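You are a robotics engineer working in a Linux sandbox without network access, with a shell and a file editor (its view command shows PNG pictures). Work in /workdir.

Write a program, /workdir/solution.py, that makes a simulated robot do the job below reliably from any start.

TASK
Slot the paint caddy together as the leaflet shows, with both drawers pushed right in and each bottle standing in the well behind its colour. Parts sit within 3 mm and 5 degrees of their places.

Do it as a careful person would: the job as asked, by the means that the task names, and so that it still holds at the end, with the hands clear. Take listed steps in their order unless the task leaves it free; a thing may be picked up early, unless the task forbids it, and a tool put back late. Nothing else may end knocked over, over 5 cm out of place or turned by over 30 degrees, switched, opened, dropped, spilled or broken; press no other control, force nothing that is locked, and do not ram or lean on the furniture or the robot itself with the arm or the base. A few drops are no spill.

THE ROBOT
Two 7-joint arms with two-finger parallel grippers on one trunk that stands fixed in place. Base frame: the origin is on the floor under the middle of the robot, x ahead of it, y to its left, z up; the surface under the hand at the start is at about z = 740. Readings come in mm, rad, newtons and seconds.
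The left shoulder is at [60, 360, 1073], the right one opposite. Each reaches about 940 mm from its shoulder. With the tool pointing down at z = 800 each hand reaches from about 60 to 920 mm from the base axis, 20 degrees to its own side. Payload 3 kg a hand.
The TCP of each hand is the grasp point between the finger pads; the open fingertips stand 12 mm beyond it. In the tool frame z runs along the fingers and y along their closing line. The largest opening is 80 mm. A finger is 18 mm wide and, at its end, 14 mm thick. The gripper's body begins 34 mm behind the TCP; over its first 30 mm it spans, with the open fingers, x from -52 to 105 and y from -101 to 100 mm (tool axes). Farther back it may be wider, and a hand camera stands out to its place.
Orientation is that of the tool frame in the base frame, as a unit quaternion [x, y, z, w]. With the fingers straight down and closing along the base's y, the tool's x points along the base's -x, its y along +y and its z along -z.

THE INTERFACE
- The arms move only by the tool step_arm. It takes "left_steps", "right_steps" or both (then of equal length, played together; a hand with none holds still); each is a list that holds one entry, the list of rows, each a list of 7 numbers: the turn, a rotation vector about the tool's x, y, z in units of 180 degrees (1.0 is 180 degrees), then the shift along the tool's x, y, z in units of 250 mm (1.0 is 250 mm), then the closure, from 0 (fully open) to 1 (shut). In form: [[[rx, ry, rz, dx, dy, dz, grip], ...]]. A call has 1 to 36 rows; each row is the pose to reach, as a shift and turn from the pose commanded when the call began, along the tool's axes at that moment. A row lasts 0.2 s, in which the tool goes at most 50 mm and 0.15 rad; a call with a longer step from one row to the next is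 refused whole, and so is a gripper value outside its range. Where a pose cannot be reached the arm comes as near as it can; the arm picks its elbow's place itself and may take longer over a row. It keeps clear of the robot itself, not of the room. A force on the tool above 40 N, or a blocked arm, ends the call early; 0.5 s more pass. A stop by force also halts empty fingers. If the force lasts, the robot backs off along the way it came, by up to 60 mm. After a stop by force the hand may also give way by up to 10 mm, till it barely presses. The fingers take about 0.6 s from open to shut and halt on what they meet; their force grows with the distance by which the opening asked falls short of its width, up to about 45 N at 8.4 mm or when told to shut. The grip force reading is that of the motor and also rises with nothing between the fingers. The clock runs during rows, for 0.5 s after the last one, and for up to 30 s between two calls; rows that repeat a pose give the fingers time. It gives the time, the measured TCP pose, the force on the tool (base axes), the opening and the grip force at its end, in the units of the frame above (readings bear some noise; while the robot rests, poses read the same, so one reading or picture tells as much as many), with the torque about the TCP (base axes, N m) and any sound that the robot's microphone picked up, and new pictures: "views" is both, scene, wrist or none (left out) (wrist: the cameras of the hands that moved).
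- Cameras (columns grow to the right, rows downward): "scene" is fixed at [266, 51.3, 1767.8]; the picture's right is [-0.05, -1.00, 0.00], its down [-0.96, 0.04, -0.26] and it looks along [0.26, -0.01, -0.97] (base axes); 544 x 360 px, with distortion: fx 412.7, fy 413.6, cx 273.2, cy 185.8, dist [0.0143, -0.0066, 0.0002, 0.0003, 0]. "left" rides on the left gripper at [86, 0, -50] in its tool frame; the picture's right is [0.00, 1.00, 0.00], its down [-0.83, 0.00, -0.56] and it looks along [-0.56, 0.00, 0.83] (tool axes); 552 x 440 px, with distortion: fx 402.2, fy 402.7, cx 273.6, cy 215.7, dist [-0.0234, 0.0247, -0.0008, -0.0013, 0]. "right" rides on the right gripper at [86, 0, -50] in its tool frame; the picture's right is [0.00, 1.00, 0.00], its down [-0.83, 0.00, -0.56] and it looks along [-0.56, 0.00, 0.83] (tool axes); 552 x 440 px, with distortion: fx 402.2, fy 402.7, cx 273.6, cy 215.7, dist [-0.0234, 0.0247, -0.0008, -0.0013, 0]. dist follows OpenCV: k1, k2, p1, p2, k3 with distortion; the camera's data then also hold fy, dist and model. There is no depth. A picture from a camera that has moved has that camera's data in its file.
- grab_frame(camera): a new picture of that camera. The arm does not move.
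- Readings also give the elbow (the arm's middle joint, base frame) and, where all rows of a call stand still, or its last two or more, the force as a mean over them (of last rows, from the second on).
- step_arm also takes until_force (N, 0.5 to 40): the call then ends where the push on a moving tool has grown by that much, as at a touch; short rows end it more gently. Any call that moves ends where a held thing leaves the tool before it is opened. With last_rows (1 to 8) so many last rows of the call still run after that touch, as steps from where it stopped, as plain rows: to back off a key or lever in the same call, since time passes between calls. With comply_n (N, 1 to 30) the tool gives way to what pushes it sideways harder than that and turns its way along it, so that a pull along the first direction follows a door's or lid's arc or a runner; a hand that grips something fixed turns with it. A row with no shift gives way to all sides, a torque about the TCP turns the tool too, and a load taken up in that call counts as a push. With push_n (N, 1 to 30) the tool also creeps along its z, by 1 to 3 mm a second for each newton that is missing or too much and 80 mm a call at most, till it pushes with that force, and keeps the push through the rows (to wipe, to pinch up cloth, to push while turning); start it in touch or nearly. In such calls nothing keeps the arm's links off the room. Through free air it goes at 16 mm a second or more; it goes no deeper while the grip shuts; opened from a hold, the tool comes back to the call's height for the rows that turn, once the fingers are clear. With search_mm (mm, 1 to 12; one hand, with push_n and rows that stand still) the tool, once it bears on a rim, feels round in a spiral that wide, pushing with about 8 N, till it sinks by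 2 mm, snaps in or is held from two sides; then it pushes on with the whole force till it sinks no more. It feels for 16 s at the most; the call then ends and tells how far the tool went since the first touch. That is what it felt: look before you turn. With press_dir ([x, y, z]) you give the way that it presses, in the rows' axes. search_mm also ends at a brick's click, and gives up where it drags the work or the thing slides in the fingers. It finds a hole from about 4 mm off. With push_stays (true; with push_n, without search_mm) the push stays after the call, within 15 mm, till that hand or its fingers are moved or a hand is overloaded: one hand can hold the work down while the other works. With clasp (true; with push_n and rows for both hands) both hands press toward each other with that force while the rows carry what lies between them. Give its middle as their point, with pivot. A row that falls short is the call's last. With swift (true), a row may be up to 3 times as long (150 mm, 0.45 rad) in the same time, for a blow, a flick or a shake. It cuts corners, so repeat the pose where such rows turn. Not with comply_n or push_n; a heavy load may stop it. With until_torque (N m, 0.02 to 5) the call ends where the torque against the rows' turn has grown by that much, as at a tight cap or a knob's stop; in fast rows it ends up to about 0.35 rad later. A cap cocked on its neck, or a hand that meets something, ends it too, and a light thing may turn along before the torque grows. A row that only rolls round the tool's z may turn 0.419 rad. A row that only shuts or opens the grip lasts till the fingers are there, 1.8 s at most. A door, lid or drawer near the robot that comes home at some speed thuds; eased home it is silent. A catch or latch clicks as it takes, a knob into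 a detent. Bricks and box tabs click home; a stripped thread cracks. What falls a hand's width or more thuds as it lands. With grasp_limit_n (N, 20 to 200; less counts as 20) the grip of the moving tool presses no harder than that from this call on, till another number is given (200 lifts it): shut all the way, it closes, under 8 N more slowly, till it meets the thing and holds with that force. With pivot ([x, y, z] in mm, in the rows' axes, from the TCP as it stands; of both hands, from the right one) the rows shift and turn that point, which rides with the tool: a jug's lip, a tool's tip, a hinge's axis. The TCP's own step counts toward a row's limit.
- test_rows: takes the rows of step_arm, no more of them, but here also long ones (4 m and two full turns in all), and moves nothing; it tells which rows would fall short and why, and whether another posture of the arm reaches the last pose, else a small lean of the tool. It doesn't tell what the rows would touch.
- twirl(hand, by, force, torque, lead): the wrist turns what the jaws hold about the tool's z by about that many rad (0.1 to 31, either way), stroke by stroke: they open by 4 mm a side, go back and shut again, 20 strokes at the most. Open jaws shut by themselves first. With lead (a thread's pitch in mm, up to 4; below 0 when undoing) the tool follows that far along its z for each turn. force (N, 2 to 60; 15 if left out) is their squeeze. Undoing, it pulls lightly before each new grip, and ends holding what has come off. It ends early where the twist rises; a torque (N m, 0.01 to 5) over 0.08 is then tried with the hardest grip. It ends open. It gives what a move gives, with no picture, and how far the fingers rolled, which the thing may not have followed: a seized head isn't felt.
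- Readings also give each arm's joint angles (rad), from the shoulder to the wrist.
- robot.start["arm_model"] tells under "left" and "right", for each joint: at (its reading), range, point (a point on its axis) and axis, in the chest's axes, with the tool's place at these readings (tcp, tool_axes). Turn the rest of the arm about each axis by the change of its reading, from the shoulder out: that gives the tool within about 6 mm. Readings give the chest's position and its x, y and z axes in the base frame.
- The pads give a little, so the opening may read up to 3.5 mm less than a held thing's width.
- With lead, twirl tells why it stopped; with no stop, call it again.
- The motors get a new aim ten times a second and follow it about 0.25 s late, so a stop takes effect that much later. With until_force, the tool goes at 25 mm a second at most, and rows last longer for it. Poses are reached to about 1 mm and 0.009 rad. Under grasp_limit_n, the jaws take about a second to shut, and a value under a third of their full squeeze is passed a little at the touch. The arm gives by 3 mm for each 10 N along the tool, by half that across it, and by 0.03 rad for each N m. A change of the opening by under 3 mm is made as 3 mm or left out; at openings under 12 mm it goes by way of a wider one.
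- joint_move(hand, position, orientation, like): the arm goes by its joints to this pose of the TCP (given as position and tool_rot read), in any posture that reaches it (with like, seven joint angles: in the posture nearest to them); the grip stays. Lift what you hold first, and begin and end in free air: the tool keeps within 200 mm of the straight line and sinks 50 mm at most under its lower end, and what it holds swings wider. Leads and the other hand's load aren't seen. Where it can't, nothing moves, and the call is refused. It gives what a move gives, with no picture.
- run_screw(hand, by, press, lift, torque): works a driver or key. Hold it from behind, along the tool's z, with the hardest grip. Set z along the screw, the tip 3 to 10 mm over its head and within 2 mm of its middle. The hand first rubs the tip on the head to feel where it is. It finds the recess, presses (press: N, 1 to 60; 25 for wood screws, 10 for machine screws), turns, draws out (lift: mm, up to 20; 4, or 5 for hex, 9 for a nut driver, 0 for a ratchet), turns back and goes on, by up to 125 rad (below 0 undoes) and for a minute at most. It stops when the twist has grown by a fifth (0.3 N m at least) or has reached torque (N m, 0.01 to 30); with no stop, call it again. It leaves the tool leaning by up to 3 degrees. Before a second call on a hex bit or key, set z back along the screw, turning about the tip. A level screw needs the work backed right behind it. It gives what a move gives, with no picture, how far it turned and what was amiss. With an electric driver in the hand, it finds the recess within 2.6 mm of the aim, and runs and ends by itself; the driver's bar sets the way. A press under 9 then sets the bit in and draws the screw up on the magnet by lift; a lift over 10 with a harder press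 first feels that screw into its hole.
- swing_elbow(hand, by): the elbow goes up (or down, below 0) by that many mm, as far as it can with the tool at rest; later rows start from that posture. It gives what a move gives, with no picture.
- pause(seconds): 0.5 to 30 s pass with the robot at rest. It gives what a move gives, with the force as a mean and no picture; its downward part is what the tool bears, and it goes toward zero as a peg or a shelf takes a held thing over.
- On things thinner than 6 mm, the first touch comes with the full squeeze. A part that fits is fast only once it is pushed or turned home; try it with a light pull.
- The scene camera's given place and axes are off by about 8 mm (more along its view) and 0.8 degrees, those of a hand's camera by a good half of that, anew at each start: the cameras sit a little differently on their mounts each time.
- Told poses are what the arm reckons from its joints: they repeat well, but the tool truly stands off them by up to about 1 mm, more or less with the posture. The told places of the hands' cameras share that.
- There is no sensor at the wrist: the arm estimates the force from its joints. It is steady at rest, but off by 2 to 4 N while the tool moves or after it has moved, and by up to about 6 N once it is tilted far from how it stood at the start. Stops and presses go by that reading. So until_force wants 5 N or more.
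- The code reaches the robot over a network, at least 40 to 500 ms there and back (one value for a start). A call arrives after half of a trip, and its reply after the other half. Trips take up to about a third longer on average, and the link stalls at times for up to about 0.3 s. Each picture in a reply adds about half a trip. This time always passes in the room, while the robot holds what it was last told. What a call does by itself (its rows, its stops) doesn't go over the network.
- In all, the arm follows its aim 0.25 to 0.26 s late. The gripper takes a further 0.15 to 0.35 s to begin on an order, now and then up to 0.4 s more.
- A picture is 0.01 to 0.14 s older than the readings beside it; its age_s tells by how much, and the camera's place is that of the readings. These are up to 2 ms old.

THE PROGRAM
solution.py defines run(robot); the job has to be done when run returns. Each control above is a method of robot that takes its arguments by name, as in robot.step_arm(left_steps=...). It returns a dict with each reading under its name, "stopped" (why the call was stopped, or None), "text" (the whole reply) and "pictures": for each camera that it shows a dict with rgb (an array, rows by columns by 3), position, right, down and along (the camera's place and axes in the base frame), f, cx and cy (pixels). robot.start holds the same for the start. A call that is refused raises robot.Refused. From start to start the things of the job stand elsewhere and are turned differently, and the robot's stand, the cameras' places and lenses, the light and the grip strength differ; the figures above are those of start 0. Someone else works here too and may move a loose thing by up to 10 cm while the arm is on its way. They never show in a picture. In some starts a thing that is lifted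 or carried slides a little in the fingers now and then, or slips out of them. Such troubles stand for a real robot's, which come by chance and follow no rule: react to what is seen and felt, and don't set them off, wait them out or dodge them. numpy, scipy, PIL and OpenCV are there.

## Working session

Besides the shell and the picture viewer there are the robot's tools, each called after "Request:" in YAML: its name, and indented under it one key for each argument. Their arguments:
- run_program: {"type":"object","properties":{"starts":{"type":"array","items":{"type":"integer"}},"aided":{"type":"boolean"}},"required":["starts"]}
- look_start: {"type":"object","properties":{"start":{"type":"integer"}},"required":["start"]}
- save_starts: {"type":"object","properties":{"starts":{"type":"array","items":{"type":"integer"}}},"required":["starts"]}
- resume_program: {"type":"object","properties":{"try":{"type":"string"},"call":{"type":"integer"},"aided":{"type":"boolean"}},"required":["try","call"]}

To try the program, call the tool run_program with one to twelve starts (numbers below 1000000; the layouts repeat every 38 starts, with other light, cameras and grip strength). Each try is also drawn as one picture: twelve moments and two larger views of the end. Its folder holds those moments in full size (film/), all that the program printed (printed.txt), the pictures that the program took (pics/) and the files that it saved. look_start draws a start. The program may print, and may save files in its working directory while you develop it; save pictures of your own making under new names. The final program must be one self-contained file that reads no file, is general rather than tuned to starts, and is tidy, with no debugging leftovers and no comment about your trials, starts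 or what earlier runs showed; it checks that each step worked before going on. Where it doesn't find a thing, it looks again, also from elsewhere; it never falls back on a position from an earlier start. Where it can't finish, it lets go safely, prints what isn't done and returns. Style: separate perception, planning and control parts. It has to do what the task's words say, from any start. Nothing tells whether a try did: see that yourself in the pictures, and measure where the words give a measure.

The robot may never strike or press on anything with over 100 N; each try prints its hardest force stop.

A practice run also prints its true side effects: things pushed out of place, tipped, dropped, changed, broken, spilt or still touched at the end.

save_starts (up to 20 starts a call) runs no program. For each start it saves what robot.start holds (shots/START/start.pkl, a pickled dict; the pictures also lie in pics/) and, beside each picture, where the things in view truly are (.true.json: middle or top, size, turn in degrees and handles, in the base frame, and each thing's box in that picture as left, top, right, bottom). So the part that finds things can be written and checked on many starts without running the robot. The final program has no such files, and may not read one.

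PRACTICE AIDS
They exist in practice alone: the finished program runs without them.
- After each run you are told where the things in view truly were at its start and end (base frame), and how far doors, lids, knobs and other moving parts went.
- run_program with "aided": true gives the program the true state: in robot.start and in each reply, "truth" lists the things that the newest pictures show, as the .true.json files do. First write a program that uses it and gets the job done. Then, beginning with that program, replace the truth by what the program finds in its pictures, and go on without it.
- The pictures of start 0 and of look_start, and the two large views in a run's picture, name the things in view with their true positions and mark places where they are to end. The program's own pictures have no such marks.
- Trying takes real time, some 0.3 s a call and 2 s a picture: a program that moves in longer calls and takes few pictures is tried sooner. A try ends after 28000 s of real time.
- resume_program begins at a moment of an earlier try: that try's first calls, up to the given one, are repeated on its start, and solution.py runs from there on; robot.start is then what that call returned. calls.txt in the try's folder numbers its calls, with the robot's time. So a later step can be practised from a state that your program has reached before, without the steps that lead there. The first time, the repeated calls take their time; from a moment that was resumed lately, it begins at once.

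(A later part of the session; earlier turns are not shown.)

```bash
cd /workdir && cat src/h_job.py
```

```text
# ======================================================================================
# The job
# ======================================================================================

SURVEY = {"right": ((440, -320, -20), (690, -320, -15), (690, -50, -15)),
          "left": ((440, 240, -20), (690, 240, -15), (440, -30, -20))}  # x, y and pitch of the tool
PLAY = {"panel": 0.8, "top": 0.7, "bottle": 0.9, "drawer": 0.5}  # how well a part must be lined up
ATTEMPTS = 8


class Scout:
    """Moving the hands about the table, and looking with their cameras."""

    def __init__(self, robot):
        readings = dict(robot.start)
        self.arms = [Arm(robot, name, readings) for name in ("right", "left")]
        self.first_views = [arm.view_of(robot.start) for arm in self.arms]
        self.world = World()
        self.sought = set()  # parts that have been looked for in vain

    def other(self, arm):
        return self.arms[arm is self.arms[0]]

    def go(self, arm, pose):
        obstacles = self.world.obstacles() + [marker(self.other(arm).pose, self.other(arm).boxes())]
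        arm.raise_elbow()
        arm.move(*plan_travel(arm.reach, arm.aim, pose, arm.boxes(), obstacles), pace=STEADY if arm.held else FAST)

    def withdraw(self, arm):
        if not arm.at_rest:
            self.go(arm, arm.rest)
            arm.unwind()

    def travel(self, arm, pose):
        """Take a hand to a pose, with the other one out of the way."""
        self.withdraw(self.other(arm))
        if arm.wound > np.pi / 2:
            self.withdraw(arm)
        self.go(arm, pose)

    def above(self, arm, pose):
        """The pose, raised till the hand and its load are well clear of what stands there."""
        return raised(pose, arm.boxes(), max(TRAVEL_LEVEL, self.world.skyline(pose[:3, 3])) + 15)

    def lift(self, arm):
        arm.move(self.above(arm, arm.aim), pace=STEADY)

    def look(self, arm, around=True):
        """Take a picture and bring the held part, and all around it, up to date. Returns it and the things seen."""
        view = arm.look()
        if arm.held:
            self.world.track_held(view, arm.held)
        return view, self.world.observe(view) if around else []

    def expect(self, arm, thing):
        """Look at a thing; it counts as missing unless it is seen."""
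        if thing not in self.look(arm)[1] and not thing.fallen:
            self.world.lose(thing)

    def need(self, *things):
        for thing in things:
            if thing.root() in self.world.missing:
                raise Setback(f"the {thing.root().name} is not to be seen")

    def view_point(self, point, distance, heading, pitch=rad(-15)):
        """Go to look at a point with the hand that suits; heading gives the wanted yaw for an arm."""
        arms = [arm for arm in self.arms if arm.held] or self.arms
        plans = [plan_view(arm, self.world, point, distance, heading(arm), pitch) for arm in arms]
        best = np.argmin([cost + 0.5 * arm.at_rest for arm, (_, cost) in zip(arms, plans)])
        if np.isinf(plans[best][1]):
            raise Setback("there is no place to look from")
        if not arms[best].held:
            arms[best].set_opening(OPEN)
        self.travel(arms[best], plans[best][0])
        return self.look(arms[best])

    def survey(self, offset=0.0):
        """Look over the whole table from above. Returns the views."""
        views = []
        for arm in self.arms:
            arm.set_opening(OPEN)
            for x, y, pitch in SURVEY[arm.name]:
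                self.travel(arm, tool_pose((x, y + offset, TABLE + 325), 0.0, rad(pitch)))
                views.append(arm.look())
        return views

    def get_bearings(self):
        """Find all parts, learn how the cameras sit on the hands and map the free table."""
        world = self.world
        views = self.survey() + self.first_views
        detect_leaflet(views, world.leaflet)
        world.discover(views, [thing for thing in world.missing if thing.shape is not BOTTLE])
        for arm in self.arms[::-1]:
            own = [view for view in views if view.mount is arm.mount]
            wooden = [thing.pose[:3, 3] for thing in world.standing()] or [np.array([600, 0, TABLE])]
            point = min(wooden, key=lambda p: np.linalg.norm(p[:2] - (560, 100 * arm.reach.side)))
            for yaw, pitch in ((80, -10), (0, -25), (-40, 10), (-100, -10)):
                heading = arm.reach.azimuth(point) + arm.reach.side * rad(yaw)
                pose, cost = plan_view(arm, world, point, 300, heading, rad(pitch))
                if np.isfinite(cost):
                    self.travel(arm, pose)
                    own.append(arm.look())
                    views.append(own[-1])
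            world.calibrate(own)
        world.discover(views[::-1], list(world.missing))
        world.map_mat(views)

    def look_round(self, thing, point):
        """Search the table round a point from three sides, for a missing part and for what it has knocked."""
        world, point, views = self.world, np.r_[point[:2], TABLE], []
        for yaw in rad((0, 70, -70)):
            views.append(self.view_point(point, 330, lambda arm: arm.reach.azimuth(point) + yaw)[0])
            world.discover(views[-1:], [thing])
        if thing not in world.missing and False in [world.track(view, thing, NUDGED) for view in views]:
            world.lose(thing)
        for first_round in (True, False):
            for other in world.missing[::-1]:
                if other is thing or np.linalg.norm(other.pose[:2, 3] - point[:2]) < 150:
                    world.search_fallen(views, other, point)
            for panel in list(world.holder.children) if first_round else []:
                verdicts = [world.is_seated(view, panel) for view in views]
                if verdicts.count(False) > verdicts.count(True):
                    world.lose(panel)
        if thing.shape is DRAWER and thing.fallen and thing not in world.missing:
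            # Only a close look tells a drawer's open side from its bottom.
            for side in thing.pose[:3, 2] * [[1], [-1]]:
                self.view_point(carry(thing.pose, 21 * Z), 170, lambda _: np.arctan2(side[1], side[0]), 0.0)

    def find_missing(self):
        """Look for what is not where it was: first round there, then all over the table."""
        world, searched = self.world, set(self.sought)
        while nearby := [thing for thing in world.missing if thing not in searched and thing.pose[:2, 3].any()]:
            searched.add(nearby[0])
            self.look_round(nearby[0], nearby[0].pose[:3, 3])
        for offset in (50, -50):
            if set(world.missing) - self.sought and not any(arm.held for arm in self.arms):
                views, wanted = self.survey(offset), list(world.missing)
                for view in views:
                    world.observe(view)
                world.discover(views, list(world.missing))
                for thing in wanted:
                    found = thing not in world.missing
                    self.look_round(thing, thing.pose[:3, 3] if found else likeliest_spot(views, thing, world.scene(), world.room))
        self.sought = set(world.missing)


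class Handler(Scout):
    """Taking parts, moving them and putting them down."""

    def __init__(self, robot):
        super().__init__(robot)
        self.pushes = Counter()
        self.hard_to_place = None  # a held part that has not been got back to a resting place

    def grip(self, arm, thing, grasp):
        """Close the fingers on a part, after a look from above it and another one from round it."""
        world, root, planned, boxes = self.world, thing.root(), thing.pose, hand_boxes(grasp.opening)
        arm.set_opening(grasp.opening)
        self.travel(arm, self.above(arm, backed_off(planned @ grasp.pose, 30)))
        self.expect(arm, root)
        target = thing.pose @ grasp.pose
        if root in world.missing or change(planned, thing.pose) > 12:
            raise Setback(f"the {thing.name} has been moved")
        if separation(target[None], boxes, world.obstacles(thing)).min() < -1:
            raise Setback(f"something is in the way of the {thing.name}")
        near = backed_off(target, 30)
        arm.move(raised(near, boxes), pace=STEADY)
        if arm.feel(near, target, force=12):
            self.look(arm)
            if root in world.missing or change(target, thing.pose @ grasp.pose) > 7:
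                raise Setback(f"the {thing.name} has been moved")
            if arm.close_on(grasp):
                return
        world.lose(root if root is world.base else thing)
        raise Setback(f"the fingers did not get hold of the {thing.name}")

    def pick(self, thing, plan):
        """Take a part up, and pass it to the other hand if that is the plan. Returns the last leg of the plan."""
        thing.pose = plan.source
        self.grip(plan.arm, thing, plan.grasp)
        self.hard_to_place = None
        plan.arm.take(thing, plan.grasp)
        plan.arm.move(backed_off(plan.arm.aim, 12), pace=GENTLE)
        self.lift(plan.arm)
        if plan.onward:
            self.hand_over(plan)
        return plan.legs()[-1]

    def hand_over(self, plan):
        giver, taker, grasp, thing = plan.arm, plan.onward.arm, plan.onward.grasp, plan.arm.held
        self.travel(giver, plan.goal @ plan.grasp.pose)
        self.look(giver, around=False)
        flip = inv(plan.goal) @ plan.onward.source
        taker.set_opening(grasp.opening)
        self.go(taker, thing.pose @ flip @ grasp.pose @ shift(z=-STAND_OFF))
        for distance in (60, 42):
            taker.move(thing.pose @ flip @ grasp.pose @ shift(z=-distance), pace=STEADY)
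            self.world.track_held(taker.look(), thing)
        target = thing.pose @ flip @ grasp.pose
        taker.feel(target @ shift(z=-42), target, force=10)
        taken = gap(taker.pose, target)[0] < 6 and giver.has_hold() and taker.close_on(grasp)
        if taken:
            thing.pose = thing.pose @ flip
            taker.take(thing, grasp)
        freed = giver if taken else taker
        freed.set_opening((plan.grasp if taken else grasp).opening)
        freed.move(freed.aim @ shift(z=-STAND_OFF), pace=STEADY)
        self.withdraw(freed)
        if not taken:
            raise Setback(f"the other hand did not get hold of the {thing.name}")
        self.look(taker, around=False)

    def regrip(self, arm):
        """Stand the held panel on the mat, let it settle between the fingers and take it afresh."""
        panel, grasp = arm.held, arm.grasp
        spots, costs = free_spots(self.world, panel, ())
        goal, cost = best_goal(arm, self.world, panel, grasp, shift(z=PANEL_HEIGHT / 2 + TAB) @ spots, costs)
        if cost > BLOCKED:
            raise Setback(f"there is no place to stand the {panel.name}")
        self.travel(arm, self.above(arm, goal @ grasp.pose))
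        arm.feel(shift(z=-4) @ goal @ grasp.pose, force=15)
        arm.set_opening(grasp.width + 5)
        arm.feel(goal @ grasp.pose)
        panel.local = inv(grasp.pose)
        arm.set_opening(0)
        self.lift(arm)

    def hover(self, arm, frame, place, vantage):
        """Carry the held part to above its place, and see the frame from there, wherever it has got to.

        Returns the place, turned about if the part has come to sit in the fingers in a way that needs that.
        """
        planned, turning = None, np.arange(len(arm.held.shape.symmetry)) > 0
        for _ in range(5):
            # The camera sees a held panel edge on, too poorly to place one that has swung.
            if arm.held.shape.kind == "panel" and gap(arm.hold.pose, arm.grasp.pose)[1] > rad(7):
                self.regrip(arm)
                planned = None
            goal, cost = best_goal(arm, self.world, arm.held, arm.hold, [frame.pose @ place], turning)
            place, tool = inv(frame.pose) @ goal, arm.tool_for(goal)
            if np.isinf(cost) or separation(tool[None], hand_boxes(arm.grasp.opening), self.world.obstacles()).min() < 0:
                break
            if planned is not None and change(planned, tool) < 12:
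                return place
            planned = tool
            self.travel(arm, self.above(arm, arm.tool_for(frame.pose @ vantage @ place)))
            if frame not in self.look(arm)[1] and change(planned, arm.tool_for(frame.pose @ place)) < 12:
                self.world.lose(frame)
            if frame in self.world.missing:
                planned = None
                self.find_missing()
                self.need(frame)
        raise Setback(f"the way to the place of the {arm.held.name} is not free")

    def line_up(self, arm, frame, place):
        """Hold a part just short of its place in a frame. Returns False if a picture there shows it to be far off."""
        tolerance = PLAY[arm.held.shape.kind]
        for _ in range(4):
            target = frame.pose @ place
            arm.move(arm.tool_for(target), pace=GENTLE)
            arm.settle(target, tolerance)
            self.look(arm, around=arm.held.shape is not TOP)
            self.need(frame)
            if misfit(arm.held, frame.pose @ place) < tolerance + 0.3:
                return True
            if change(arm.held.pose, frame.pose @ place) > 10:
                return False
        arm.settle(frame.pose @ place, tolerance)
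        return True

    def slot_in(self, arm, frame, place):
        """Lower the held part into its slots or its well, and let go once it is down."""
        thing = arm.held
        depth = BLOCK - PLATE if thing.shape is BOTTLE else TAB
        ahead = unit((place @ inv(thing.local))[:3, 0] * (1, 1, 0))
        # The top would hide the frame from the camera, and the back panel would graze the short ones on its way down.
        vantage = shift(*{TOP: -55 * ahead, BACK_PANEL: 6 * Y}.get(thing.shape, 0 * Y))
        for error in (0, 0, 1.2, -1.2, 0):
            place = self.hover(arm, frame, place, vantage)
            ready = shift(*error * ahead + (depth + 5) * Z) @ place
            if thing.shape is BACK_PANEL:
                arm.move(arm.tool_for(frame.pose @ vantage @ ready), pace=GENTLE)
            if self.line_up(arm, frame, ready):
                level = (frame.pose @ place)[2, 3]
                arm.feel(shift(z=level - thing.pose[2, 3] - 0.5) @ arm.aim)
                if thing.pose[2, 3] - level < depth / 2:
                    arm.let_go()
                    thing.seat(frame, place)
                    self.lift(arm)
                    return self.confirm(self.look(arm)[0], thing)
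            arm.move(shift(z=6) @ arm.aim, pace=GENTLE)
        raise Setback(f"the {thing.name} does not go in")

    def confirm(self, view, thing):
        """Go on counting a part as seated only if this view, or else one from another side, shows it in its place."""
        sides = iter(yaw_of(thing.parent.pose) + rad((90, 50, 130)))
        while not self.world.is_seated(view, thing):
            if (side := next(sides, None)) is None:
< truncated lines 301-352 >
... park(self, thing, plan, depth=0):
        """Carry out a plan that ends at a resting place, or else do the first thing that clears its way."""
        if not self.is_blocked(thing, plan, depth):
            last = self.pick(thing, plan)
            self.put_down(last.arm, last.goal)

    def push(self, things, onward):
        """Push one of the things to where the next step gets cheapest. Returns whether there was a way."""
        world = self.world
        plans = [(plan_drag(self.arms, world, thing, partial(onward, thing)), thing) for thing in things if self.pushes[thing] < 8]
        drag, thing = min(plans, key=lambda plan: plan[0].cost, default=(Drag(np.inf), None))
        if drag.arm is None:
            return False
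        arm, planned = drag.arm, thing.pose
        shifts = [shift(*drag.way * share) for share in (0, 0.3, 0.65, 1)]
        if self.clear_way([(hand_boxes(drag.opening), shifts @ drag.start), (thing.shape.boxes, shifts[1:] @ planned)], thing.family()):
            return True
        self.pushes[thing] += 1
        arm.set_opening(drag.opening)
        self.travel(arm, self.above(arm, drag.start))
        self.expect(arm, thing)
        if thing in world.missing or change(planned, thing.pose) > 12:
            raise Setback(f"the {thing.name} has been moved")
        start, direction = shift(*(thing.pose - planned)[:2, 3]) @ drag.start, unit(drag.way)
        if arm.feel(start, force=10):
            arm.feel(shift(*drag.way + HOOK_GAP * direction) @ start, force=20)
            thing.pose = shift(*max((arm.pose - start)[:3, 3] @ direction - HOOK_GAP, 0) * direction) @ thing.pose
            arm.move(shift(*-4 * direction) @ arm.aim, pace=GENTLE)
        self.lift(arm)
        if thing.fallen:
            world.lose(thing)
        else:
            self.expect(arm, thing)
        return True

    def slide(self, handle, plan, room=()):
        """Slide what a panel stands in by that panel, or else park a part that is in the way. Returns whether it slid."""
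        carrier, arm = handle.parent, plan.arm
        hands = plan.path @ handle.local @ plan.grasp.pose
        swept = [(carrier.shape.boxes + [[-4], [4]], plan.path[2:]), (hand_boxes(plan.grasp.opening), hands), *room]
        if self.clear_way(swept, carrier.family()):
            return False
        self.grip(arm, handle, plan.grasp)
        hold, grip = inv(plan.path[0]) @ shift(z=0.7) @ arm.aim, inv(carrier.pose) @ arm.pose
        arm.follow([pose for leg in zip(plan.path, plan.path[1:]) for pose in arm.reach.line(*(leg @ hold), (15, 0.1))])
        carrier.pose = arm.pose @ inv(grip)
        arm.set_opening(plan.grasp.opening)
        self.lift(arm)
        self.expect(arm, carrier)
        return True

    def take_stock(self):
        """Find what is missing, and stand up what has fallen as far as that can be done now."""
        world = self.world
        for _ in range(12):
            self.find_missing()
            fallen = [thing for thing in world.standing() if thing.fallen]
            plans = [(plan_rescue(self.arms, world, thing), thing) for thing in fallen]
            plan, thing = min(plans, key=lambda pair: pair[0].cost, default=(Transfer(np.inf), None))
            if plan.arm is not None:
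                self.park(thing, plan)
            elif not self.push(fallen, partial(rescue_cost, self.arms, world)):
                return

    def fetch(self, things, places, costs=0.0):
        """Pick up one of the things in a way that suits one of the places in the base. Returns the arm and that place."""
        world = self.world

        def direct(thing):
            goals = world.base.pose @ np.array(places)
            return plan_transfers(self.arms, world, thing, [thing.pose], goals, FITTING_GRASPS[thing.shape], costs)[0]

        def by_stages(thing):
            if not world.is_loose(thing):
                return Transfer(np.inf)
            return plan_parking(self.arms, world, thing, goals=world.base.pose @ np.array(places))

        for _ in range(10):
            self.take_stock()
            self.need(world.base)
            ready = [thing for thing in things if thing in world.scene() and not thing.fallen and thing.parent is not world.base]
            if not ready:
                raise Setback(f"no {things[0].name} is ready to be taken")
            thing, plan = min(((thing, direct(thing)) for thing in ready), key=lambda pair: pair[1].cost)
            staged = by_stages(thing) if plan.cost > 5 else Transfer(np.inf)
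            if staged.cost + 2 < plan.cost:
                self.park(thing, staged)
            elif plan.arm is None:
                movable = [thing, world.base] if world.is_loose(thing) else [world.base]
                if not self.push(movable, lambda _: min(direct(thing).cost, by_stages(thing).cost + 4)):
                    raise Setback(f"the {thing.name} is out of reach")
            elif not self.is_blocked(thing, plan):
                place = inv(world.base.pose) @ plan.goal
                return self.pick(thing, plan).arm, place
        raise Setback(f"the way to the {things[0].name} does not get free")

    def recover(self):
        """After a setback: put away what is still held, open the hands and raise them."""
        self.sought = set()
        for arm in sorted(self.arms, key=lambda arm: arm.held is not None):
            if arm.held and not arm.has_hold():
                self.world.lose(arm.held)
            if arm.held:
                self.lift(arm)
                self.put_away(arm)
            elif arm.asked_opening == 0:
                arm.set_opening(arm.opening + 16)
            if lowest(arm.aim, arm.boxes()) < TRAVEL_LEVEL:
                arm.move(backed_off(arm.aim, 30), pace=GENTLE)
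            self.lift(arm)


class Job(Handler):
    """The leaflet's steps, each with its checks."""

    def __init__(self, robot):
        super().__init__(robot)
        self.once_done = set()

    def bring_holder_near(self):
        """Slide the holder a little, if one of its panels is hard to reach where it stands."""
        world, holder = self.world, self.world.holder
        for _ in range(6):
            self.take_stock()
            self.need(holder)
            sites, costs = holder_sites(self.arms, world)
            plans = [(plan_slide(self.arms, world, panel, sites, costs), panel) for panel in holder.children]
            plan, handle = min(plans, key=lambda pair: pair[0].cost)
            if plan.arm is None or self.slide(handle, plan):
                return

    def site_base(self):
        """Slide the base, by a panel that stands in it, to where both hands can work on it from the front."""
        world, base = self.world, self.world.base
        for _ in range(10):
            self.take_stock()
            self.need(base)
            plan = plan_slide(self.arms, world, base.children[0], *base_sites(self.arms, world))
            world.site = base.pose if plan.arm is None else plan.path[-1]
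            if plan.arm is None or self.slide(base.children[0], plan, room=[(WORK_SPACE, [world.site])]):
                return

    def make_room(self):
        """Set aside the parts that the growing caddy would hem in."""
        for thing in self.world.standing():
            if self.world.is_loose(thing) and thing not in self.world.missing and is_hemmed_in(self.arms, self.world, thing):
                plan = plan_parking(self.arms, self.world, thing)
                if plan.arm is not None:
                    self.park(thing, plan)

    def fit_part(self, things):
        base = self.world.base
        places = self.world.empty_places(things[0], base)
        arm, place = self.fetch(things, places, [abs(place[0, 3]) / 130 for place in places])
        self.slot_in(arm, base, place)

    def enter_drawer(self):
        """Carry a drawer to an empty opening and slide it in as far as the fingers can go with it. Returns it."""
        world, base = self.world, self.world.base
        arm, place = self.fetch(world.drawers, [place @ DRAWER_OUT for place in world.empty_places(world.drawers[0], base)])
        drawer, place = arm.held, place @ inv(DRAWER_OUT)
        for side, height in ((1, 1), (-1, 1), (1, 0.3), (-1, 1.7)):
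            first, *way = place @ drawer_way(side, height)
            self.hover(arm, base, place @ DRAWER_OUT, vantage=shift(0, 25, 110))
            arm.move(*(arm.tool_for(base.pose @ shift(0, -8, z) @ first) for z in (110, 0)), pace=STEADY)
            if not self.line_up(arm, base, first):
                arm.move(base.pose @ shift(y=-8) @ inv(base.pose) @ arm.aim, pace=GENTLE)
                continue
            before, hold = base.pose, inv(base.pose @ first) @ arm.aim
            # A drawer that catches does not stop the hand: it shoves the caddy along.
            went = arm.feel(*(before @ np.array(way) @ hold)) and base in world.observe(arm.look())
            if went and (inv(before) @ base.pose)[1, 3] < 3 and arm.feel(before @ place @ DRAWER_LET_GO @ hold):
                arm.let_go()
                drawer.seat(base, place @ DRAWER_LET_GO @ shift(z=-1))
                arm.move(before @ shift(y=-8) @ inv(before) @ arm.aim, pace=GENTLE)
                self.lift(arm)
                return drawer
            arm.move(before @ place @ shift(0, -86, height) @ hold, pace=GENTLE)
        raise Setback("the drawer does not go in")

    def push_home(self, drawer):
        """Push a drawer right in with the shut fingers."""
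        base, x = self.world.base, drawer.local[0, 3]
        stroke = np.array([pushing_pose(x, DRAWER_Y - 33 + y) for y in (-42, 3)])
        for _ in range(5):
            self.take_stock()
            self.need(base)
            if not self.clear_way([(hand_boxes(0), base.pose @ stroke)], base.family()):
                break
        arm = min(self.arms, key=lambda a: a.reach.strain(base.pose @ stroke).max() + 2 * a.at_rest)
        arm.set_opening(0)
        self.travel(arm, raised(base.pose @ stroke[0], arm.boxes(), TRAVEL_LEVEL + 50))
        self.look(arm)
        self.need(base)
        start, end = base.pose @ stroke
        arm.move(raised(start, arm.boxes()), pace=STEADY)
        if arm.feel(start, force=12):
            arm.feel(end, force=12)
            arm.move(start, pace=GENTLE)
        self.lift(arm)
        drawer.local = shift(x, DRAWER_Y, BASE_HEIGHT)

    def view_front(self):
        base = self.world.base
        view, seen = self.view_point(carry(base.pose, (0, -30, 45)), 230, lambda _: yaw_of(base.pose) + np.pi / 2, rad(5))
        if base not in seen:
            self.world.lose(base)
            self.need(base)
        return view

    def check_drawer(self, view, drawer):
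        front = drawer_front(view, self.world.base, drawer.local[0, 3])
        if front is None or front < DRAWER_Y - 33 - 2.7:
            drawer.local = drawer.local @ shift(y=-20)
            raise Setback("the drawer is not right in")

    def fit_drawer(self):
        entered = [d for d in self.world.drawers if d.parent is self.world.base and d.local[1, 3] < DRAWER_Y - 1]
        drawer = entered[0] if entered else self.enter_drawer()
        self.push_home(drawer)
        self.check_drawer(self.view_front(), drawer)

    def fit_bottle(self, bottle):
        for _ in range(3):
            if self.world.well_colours() is None:
                self.view_front()
        if self.world.well_colours() is None:
            raise Setback("the colours before the wells are not clear")
        self.fit_part([bottle])

    def inspect(self):
        """Look the caddy over once more; what is not in its place becomes a step to do again."""
        view = self.view_front()
        for drawer in self.world.drawers:
            self.check_drawer(view, drawer)
        for bottle in self.world.bottles:
            self.confirm(view, bottle)

    def review(self):
        """After a setback: free the hands, see to what is astray, and see that no panel has been knocked out."""
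        self.recover()
        self.take_stock()
        if self.world.base.children and self.world.top.parent is not self.world.base:
            view = self.view_front()
            for panel in list(self.world.base.children):
                self.confirm(view, panel)

    def steps_left(self):
        """The steps that are still to do, in the leaflet's order, each with its name."""
        world = self.world
        fitted = Counter(t.shape for t in world.base.children if t.shape is not DRAWER or t.local[1, 3] > DRAWER_Y - 1)
        sited = fitted[TOP] or world.site is not None and misfit(world.base, world.site) < 25
        short_panel = partial(self.fit_part, world.short_panels)
        steps = [("survey of the table", None, self.get_bearings),
                 ("placing of the holder", None, self.bring_holder_near),
                 ("first short panel", fitted[SHORT_PANEL] > 0, short_panel),
                 ("placing of the base", sited, self.site_base),
                 ("clearing round the base", None, self.make_room),
                 ("second short panel", fitted[SHORT_PANEL] > 1, short_panel),
                 ("third short panel", fitted[SHORT_PANEL] > 2, short_panel),
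                 ("back panel", fitted[BACK_PANEL], partial(self.fit_part, [world.back_panel])),
                 ("top", fitted[TOP], partial(self.fit_part, [world.top])),
                 ("first drawer", fitted[DRAWER] > 0, self.fit_drawer),
                 ("second drawer", fitted[DRAWER] > 1, self.fit_drawer),
                 *((b.name, b.parent is world.base, partial(self.fit_bottle, b)) for b in world.bottles[::-1]),
                 ("last check", None, self.inspect)]
        return [(name, step) for name, done, step in steps if not (name in self.once_done if done is None else done)]

    def attempt(self, name, step):
        """Try a step. Returns whether it went through."""
        try:
            step()
        except Setback as setback:
            print(f"{name}: {setback}")
            return False
        return True

    def wind_up(self):
        """Leave nothing in the hands, and take them clear of the table."""
        for _ in range(3):
            if self.attempt("putting away", self.recover):
                break
        for arm in self.arms:
            self.attempt("withdrawing", partial(self.withdraw, arm))

    def run(self):
        tries, in_order = Counter(), True
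        while (left := self.steps_left()) and tries[left[0][0]] < ATTEMPTS:
            name, step = left[0]
            tries[name] += 1
            in_order = in_order or self.attempt(name, self.review)
            if in_order and name == self.steps_left()[0][0]:
                in_order = self.attempt(name, step)
                self.once_done |= {name} if in_order else set()
        self.wind_up()
        print("Not done: " + ", ".join(name for name, _ in left) if left else "The caddy is put together.")


def run(robot):
    Job(robot).run()
```

```bash
cd /workdir && sed -n 298,356p src/h_job.py; cat src/e_world.py
```

```text
        sides = iter(yaw_of(thing.parent.pose) + rad((90, 50, 130)))
        while not self.world.is_seated(view, thing):
            if (side := next(sides, None)) is None:
                self.world.lose(thing)
                raise Setback(f"the {thing.name} is not in its place")
            view, _ = self.view_point(thing.pose[:3, 3], 230, lambda _: side)

    def set_down(self, arm, goal):
        """Lower the held part till it rests, and let go of it."""
        thing = arm.held
        self.travel(arm, self.above(arm, arm.tool_for(goal)))
        self.look(arm)
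        arm.move(arm.tool_for(shift(z=15) @ goal), pace=GENTLE)
        arm.feel(arm.tool_for(shift(z=-6) @ goal))
        arm.let_go()
        self.lift(arm)
        self.world.lose(thing)
        self.look(arm)

    def put_down(self, arm, goal):
        """Leave the held part at one of its resting places."""
        thing, holder = arm.held, self.world.holder
        if thing.shape.kind == "panel":
            places = alike(self.world.empty_places(thing, holder), thing.shape).reshape(-1, 4, 4)
            self.slot_in(arm, holder, min(places, key=lambda place: change(holder.pose @ place, goal)))
        else:
            self.set_down(arm, goal)

    def put_away(self, arm):
        """Get rid of the held part: to a resting place, or if that fails, to any free spot."""
        thing, second_try = arm.held, arm.held is self.hard_to_place
        self.hard_to_place = thing
        goal, cost = best_goal(arm, self.world, thing, arm.hold, *resting_places(self.arms, self.world, thing))
        if cost < BLOCKED + 2 and not second_try:
            self.put_down(arm, goal)
        else:
            self.set_down(arm, plan_laying_down(arm, self.world))

    def clear_way(self, boxes_at, ignoring, depth=0):
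        """Park the first loose part that is in the way of these boxes at these poses. Returns whether one was."""
        world = self.world
        in_way = [t for boxes, poses in boxes_at for t in blockers(world, np.array(poses), boxes, world.obstacles(*ignoring))]
        in_way = [thing for thing in in_way if world.is_loose(thing)]
        if in_way:
            keep_out = [marker(pose, boxes) for boxes, poses in boxes_at for pose in poses]
            self.park(in_way[0], plan_parking(self.arms, world, in_way[0], keep_out), depth + 1)
        return bool(in_way)

    def is_blocked(self, thing, plan, depth=0):
        if plan.arm is None or depth > 3:
            raise Setback(f"there is no way to take the {thing.name}")
        hands = [(hand_boxes(leg.grasp.opening), [leg.source @ leg.grasp.pose, leg.goal @ leg.grasp.pose]) for leg in plan.legs()]
        return self.clear_way(hands, [thing], depth)

    def park(self, thing, plan, depth=0):
        """Carry out a plan that ends at a resting place, or else do the first thing that clears its way."""
        if not self.is_blocked(thing, plan, depth):
            last = self.pick(thing, plan)
            self.put_down(last.arm, last.goal)
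FLOOR_CELL = 5.0
FLOOR_PLAN = np.dstack([*np.meshgrid(np.arange(200, 1101, FLOOR_CELL), np.arange(-600, 601, FLOOR_CELL), indexing="ij"),
                        np.full((181, 241), TABLE)])
NUDGED = looseness((3, 3, 1), (0.3, 0.3, 3))
LYING_STILL = looseness((1.5, 1.5, 0.5), (0.7, 0.7, 1.5))
IN_ITS_PLACE = looseness((3, 3, 3), (2, 2, 2))


def lowest(poses, boxes):
    """The height of the lowest corner of the boxes at each pose."""
    return (poses[..., 2, :3] @ corners(boxes).T).min(-1) + poses[..., 2, 3]


def set_on_table(thing):
    """Correct a thing's pose so that it stands flat on the table."""
    thing.pose = flat_pose(*thing.pose[:2, 3], yaw_of(thing.pose))


def in_the_fingers(tool, slide, swing):
    """A prior for a held part: it can slide and turn only in the plane of the pads, and slides most easily down."""
    across = tool[:3, 1]
    up = unit(Z - across[2] * across)
    return looseness((slide, 0.3, 2), (0.3, swing, 0.3), np.c_[np.cross(across, up), across, up])


def likely_slides(tool, pose, is_round):
    """How a part at a pose may have moved in the fingers: pairs of a shift and a swing about the closing line."""
    if is_round:
        return [(-drop * pose[:3, 2], 0.0) for drop in range(-6, 22, 3)]
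    across = tool[:3, 1]
    down, lever = unit(across[2] * across - Z), np.cross(Z, (pose - tool)[:3, 3]) @ across
    slides = list(itertools.product(range(0, 22, 3), (0, -6, 6)))
    swings = itertools.product((0, 4), range(-40, 41, 4)) if abs(lever) > 8 else []
    return [(drop * down, rad(angle)) for drop, angle in (*slides, *swings)]


def drawer_front(view, caddy, x):
    """Where a drawer's white front meets the base, as a y in the caddy's frame, or None if no front shows."""
    ys = np.arange(-42, -30, 0.25)
    line = np.array([[(x + across, y, BASE_HEIGHT) for across in range(-22, 23, 4)] for y in ys])
    board, front = (view.sample(view.tint, view.project(carry(caddy.pose, line + step))) for step in (-1.2 * Y, 1.2 * Z))
    contrast = np.median((board - front) @ (1, -1, 0), axis=1)
    return ys[contrast > 0.9 * contrast.max()].mean() if contrast.max() > 0.08 else None


class World:
    """What is known of the table: where the parts are, and where the mat is bare."""

    def __init__(self):
        self.holder, self.base, self.top = Thing("panel holder", HOLDER), Thing("base", BASE), Thing("top", TOP)
        self.short_panels = [Thing("short panel", SHORT_PANEL) for _ in SLOT_X]
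        self.back_panel = Thing("back panel", BACK_PANEL)
        self.drawers = [Thing("drawer", DRAWER) for _ in DRAWER_X]
        self.bottles = [Thing(colour + " bottle", BOTTLE, colour=colour) for colour in COLOURS]
        self.leaflet = Thing("leaflet", leaflet_shape(), leaflet_pose(FLOOR_PLAN[-1, 0, 0], 0, -np.pi / 2))
        self.parts = [self.holder, self.top, self.base, *self.drawers, *self.bottles, *self.short_panels, self.back_panel]
        for panel in self.parts[-4:]:
            panel.seat(self.holder, self.empty_places(panel, self.holder)[0])
        self.missing = [thing for thing in self.parts if thing.parent is None]
        self.bare = np.zeros(FLOOR_PLAN.shape[:2], bool)
        self.dot_votes = np.zeros((len(WELL_X), len(COLOURS)))
        self.site = None  # where the caddy is to be built, once that is chosen

    def scene(self):
        """All parts whose place is known."""
        return [thing for thing in self.parts if thing.root() not in self.missing]

    def standing(self):
        """The known parts that are neither held nor seated in another one."""
        return [thing for thing in self.scene() if thing.parent is None]

    def obstacles(self, *without):
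        return [t for t in self.scene() if t.root() in self.parts and t not in without] + [self.leaflet]

    def skyline(self, point):
        """The height of the tallest part near a point."""
        near = [t for t in self.obstacles()[:-1] if np.linalg.norm((t.pose[:3, 3] - point)[:2]) < 130]
        return max((carry(t.pose, t.shape.corners)[:, 2].max() for t in near), default=TABLE)

    def is_loose(self, thing):
        """Whether a part stands by itself, so that it can simply be set aside."""
        return thing in (self.top, *self.drawers, *self.bottles) and thing.parent is None and not thing.fallen

    def empty_places(self, thing, frame):
        """The places that a part may take in the base or the holder, in their frame."""
        places = PLACES[frame.shape].get(thing.shape, [])
        if thing.shape is BOTTLE:
            places = [place for place, colour in zip(places, self.well_colours() or ()) if colour == thing.colour]
        taken = [other.local for other in frame.children if other.shape is thing.shape]
        return [place for place in places if all(gap(place, pose)[0] > 35 for pose in taken)]

    def well_colours(self):
        """The colour that belongs to each well, or None while the dots seen leave it in doubt."""
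        orders = sorted(itertools.permutations(range(len(COLOURS))), key=lambda o: -self.dot_votes[range(len(o)), o].sum())
        best, second = (self.dot_votes[range(len(order)), order].sum() for order in orders[:2])
        return [COLOURS[k] for k in orders[0]] if best >= second + 2 else None

    def lose(self, thing):
        thing.unseat()
        if thing not in self.missing:
            self.missing.append(thing)

    def search(self, view, thing, centre, span):
        """Look near the centre for a missing part that stands on the table. Returns whether it was found."""
        found = thing.shape.kind != "panel" and detect(view, thing, self.scene(), centre, span)
        if found:
            self.missing.remove(thing)
            thing.fallen = False
        return found

    def search_fallen(self, views, thing, centre):
        """Look near the centre for a missing part that may lie anyhow, or may be in a place of its own after all."""
        if thing not in (self.holder, self.base) and detect_in_space(views, thing, self.scene(), centre, self.room):
            self.missing.remove(thing)
            thing.fallen = thing.shape.kind == "panel" or not thing.upright or abs(thing.pose[2, 3] - TABLE) > 2.5 or (
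                thing.shape.mismatch(thing.pose, flat_pose(*thing.pose[:2, 3], yaw_of(thing.pose))) > 4)
            for frame in (self.holder, self.base):
                for place in self.empty_places(thing, frame):
                    if thing.shape.mismatch(thing.pose, frame.pose @ place) < 3.5:
                        thing.seat(frame, place)

    def track(self, view, thing, prior):
        """Refit a thing where it is thought to be. Returns whether it is there, or None if the view cannot tell."""
        before, scene = thing.pose, self.scene()
        count = family_support(view, thing, scene)[1]
        if count < 14:
            return None
        fit([view], [thing], scene, [16 * prior], (1.5, 0.8))
        near, share = thing.pose, family_support(view, thing, scene)[0]
        if share < (0.75 if thing.shape is BOTTLE else 0.92):
            thing.pose = before
            fit([view], [thing], scene, [prior])
            wide_share = family_support(view, thing, scene)[0]
            thing.pose, share = (thing.pose, wide_share) if wide_share > share + 0.06 else (near, share)
        if thing.shape is BOTTLE:
            share = min(share + 0.2, 1.5 * bottle_colour(view, thing, scene))
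        if share > 0.6:
            return True
        thing.pose = before
        return False if count >= (30 if thing.shape is BOTTLE else 50) and share < 0.45 else None

    def track_held(self, view, thing):
        """Refit a held part. It may have slid down or swung between the pads, which shows in its crosswise edges."""
        before, tool, scene, is_round = thing.pose, thing.parent.pose, self.scene(), thing.shape is BOTTLE
        if family_support(view, thing, scene)[1] < 14:
            return
        near, wide = (in_the_fingers(tool, *spread) for spread in (((0.4, 0.4), (0.2, 0.3)) if is_round else ((0.75, 1), (1.5, 3))))
        fit([view], [thing], scene, [near], (1.5, 0.8))
        fits = [(even_support(view, thing, scene), thing.pose)]
        for drop, angle in likely_slides(tool, before, is_round) if fits[0][0] < 0.85 else ():
            thing.pose = shift(*drop) @ tool @ turn(Y * angle) @ inv(tool) @ before
            fit([view], [thing], scene, [wide], (3, 1.5, 0.8))
            fits.append((even_support(view, thing, scene) - 0.1 - min(abs(angle) / 2.6, 0.06), thing.pose))
        share, pose = max(fits, key=lambda option: option[0])
        thing.pose = pose if share > 0.45 else before

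    def is_seated(self, view, thing):
        """Whether a part is in the place that it is thought to be seated in, or None if the view cannot tell."""
        place = thing.local
        there = self.track(view, thing, IN_ITS_PLACE)
        distance, angle = gap(thing.local, place)
        thing.local = place
        return there and bool(distance < 2.2 and angle < rad(4))

    def observe(self, view):
        """Bring all that stands in a view up to date. Returns the things that were seen."""
        seen = []
        for thing in self.standing():
            if not thing.fallen:
                set_on_table(thing)
            there = self.track(view, thing, LYING_STILL if thing.fallen else NUDGED)
            if there:
                seen.append(thing)
                if thing.fallen and thing.shape is DRAWER and np.linalg.norm(view.eye - thing.pose[:3, 3]) < 240:
                    thing.pose = drawer_attitude([view], thing, self.scene())
            elif there is not None:
                self.lose(thing)
        for thing in list(self.missing):
            centre = thing.pose[:3, 3]
            if view.in_frame(view.project(centre), -150) and self.search(view, thing, centre, 130):
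                seen.append(thing)
        if self.top.root() in seen and self.top.upright:
            for well, colour in enumerate(dot_colours(view, self.top, self.scene())):
                self.dot_votes[well] += np.array(COLOURS) == colour
        return seen

    def discover(self, views, things):
        """Search whole views for those of the things that are missing."""
        for view, thing in itertools.product(views, things):
            if thing in self.missing:
                self.search(view, thing, view.on_level(view.centre, TABLE), 300)

    def calibrate(self, views):
        """Fit one camera's error on its mount, together with the wooden parts that its views show."""
        things, scene = [t for t in self.standing() if t.shape is not BOTTLE], self.scene()
        priors = [ON_TABLE] * len(things)
        for thing in things:
            set_on_table(thing)
        fit(views, things, scene, priors, (10, 10, 6, 3, 1.5), calibrate=True)
        moved = [(view, thing) for view in views for thing in things if family_support(view, thing, scene)[0] < 0.5]
        fit(views, things, scene, priors, (1.5, 0.8, 0.8), calibrate=True, skip=moved)

    def map_mat(self, views):
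        """Note where the mat is bare, or is covered only by parts that are kept track of."""
        for view in views:
            seen = view.sees(FLOOR_PLAN.reshape(-1, 3), []).reshape(self.bare.shape)
            self.bare |= seen & (view.sample(view.mask("mat"), view.project(FLOOR_PLAN)) > 0.5)
        along = np.arange(-450, 451, FLOOR_CELL)
        behind = flat_pose(*self.leaflet.pose[:2, 3], yaw_of(self.leaflet.pose)) @ shift(y=30)
        beside = along[self.room(carry(behind, along[:, None] * X)) > 12]
        self.leaflet.shape = leaflet_shape((beside[beside < 0].max(initial=-450), beside[beside > 0].min(initial=450)))
        for thing in self.standing():
            extent = np.abs(thing.shape.corners).max(0) + 20
            self.bare |= (np.abs(carry(inv(thing.pose), FLOOR_PLAN)) < extent)[..., :2].all(2)

    def room(self, points):
        """How far each point is from the table's edge and from all that is no part of the job."""
        distance = ndimage.distance_transform_edt(np.pad(self.bare, 1)) * FLOOR_CELL
        cells = (points - FLOOR_PLAN[0, 0]).reshape(-1, 3)[:, :2] / FLOOR_CELL + 1
        return ndimage.map_coordinates(distance, cells.T, order=1).reshape(points.shape[:-1])
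```

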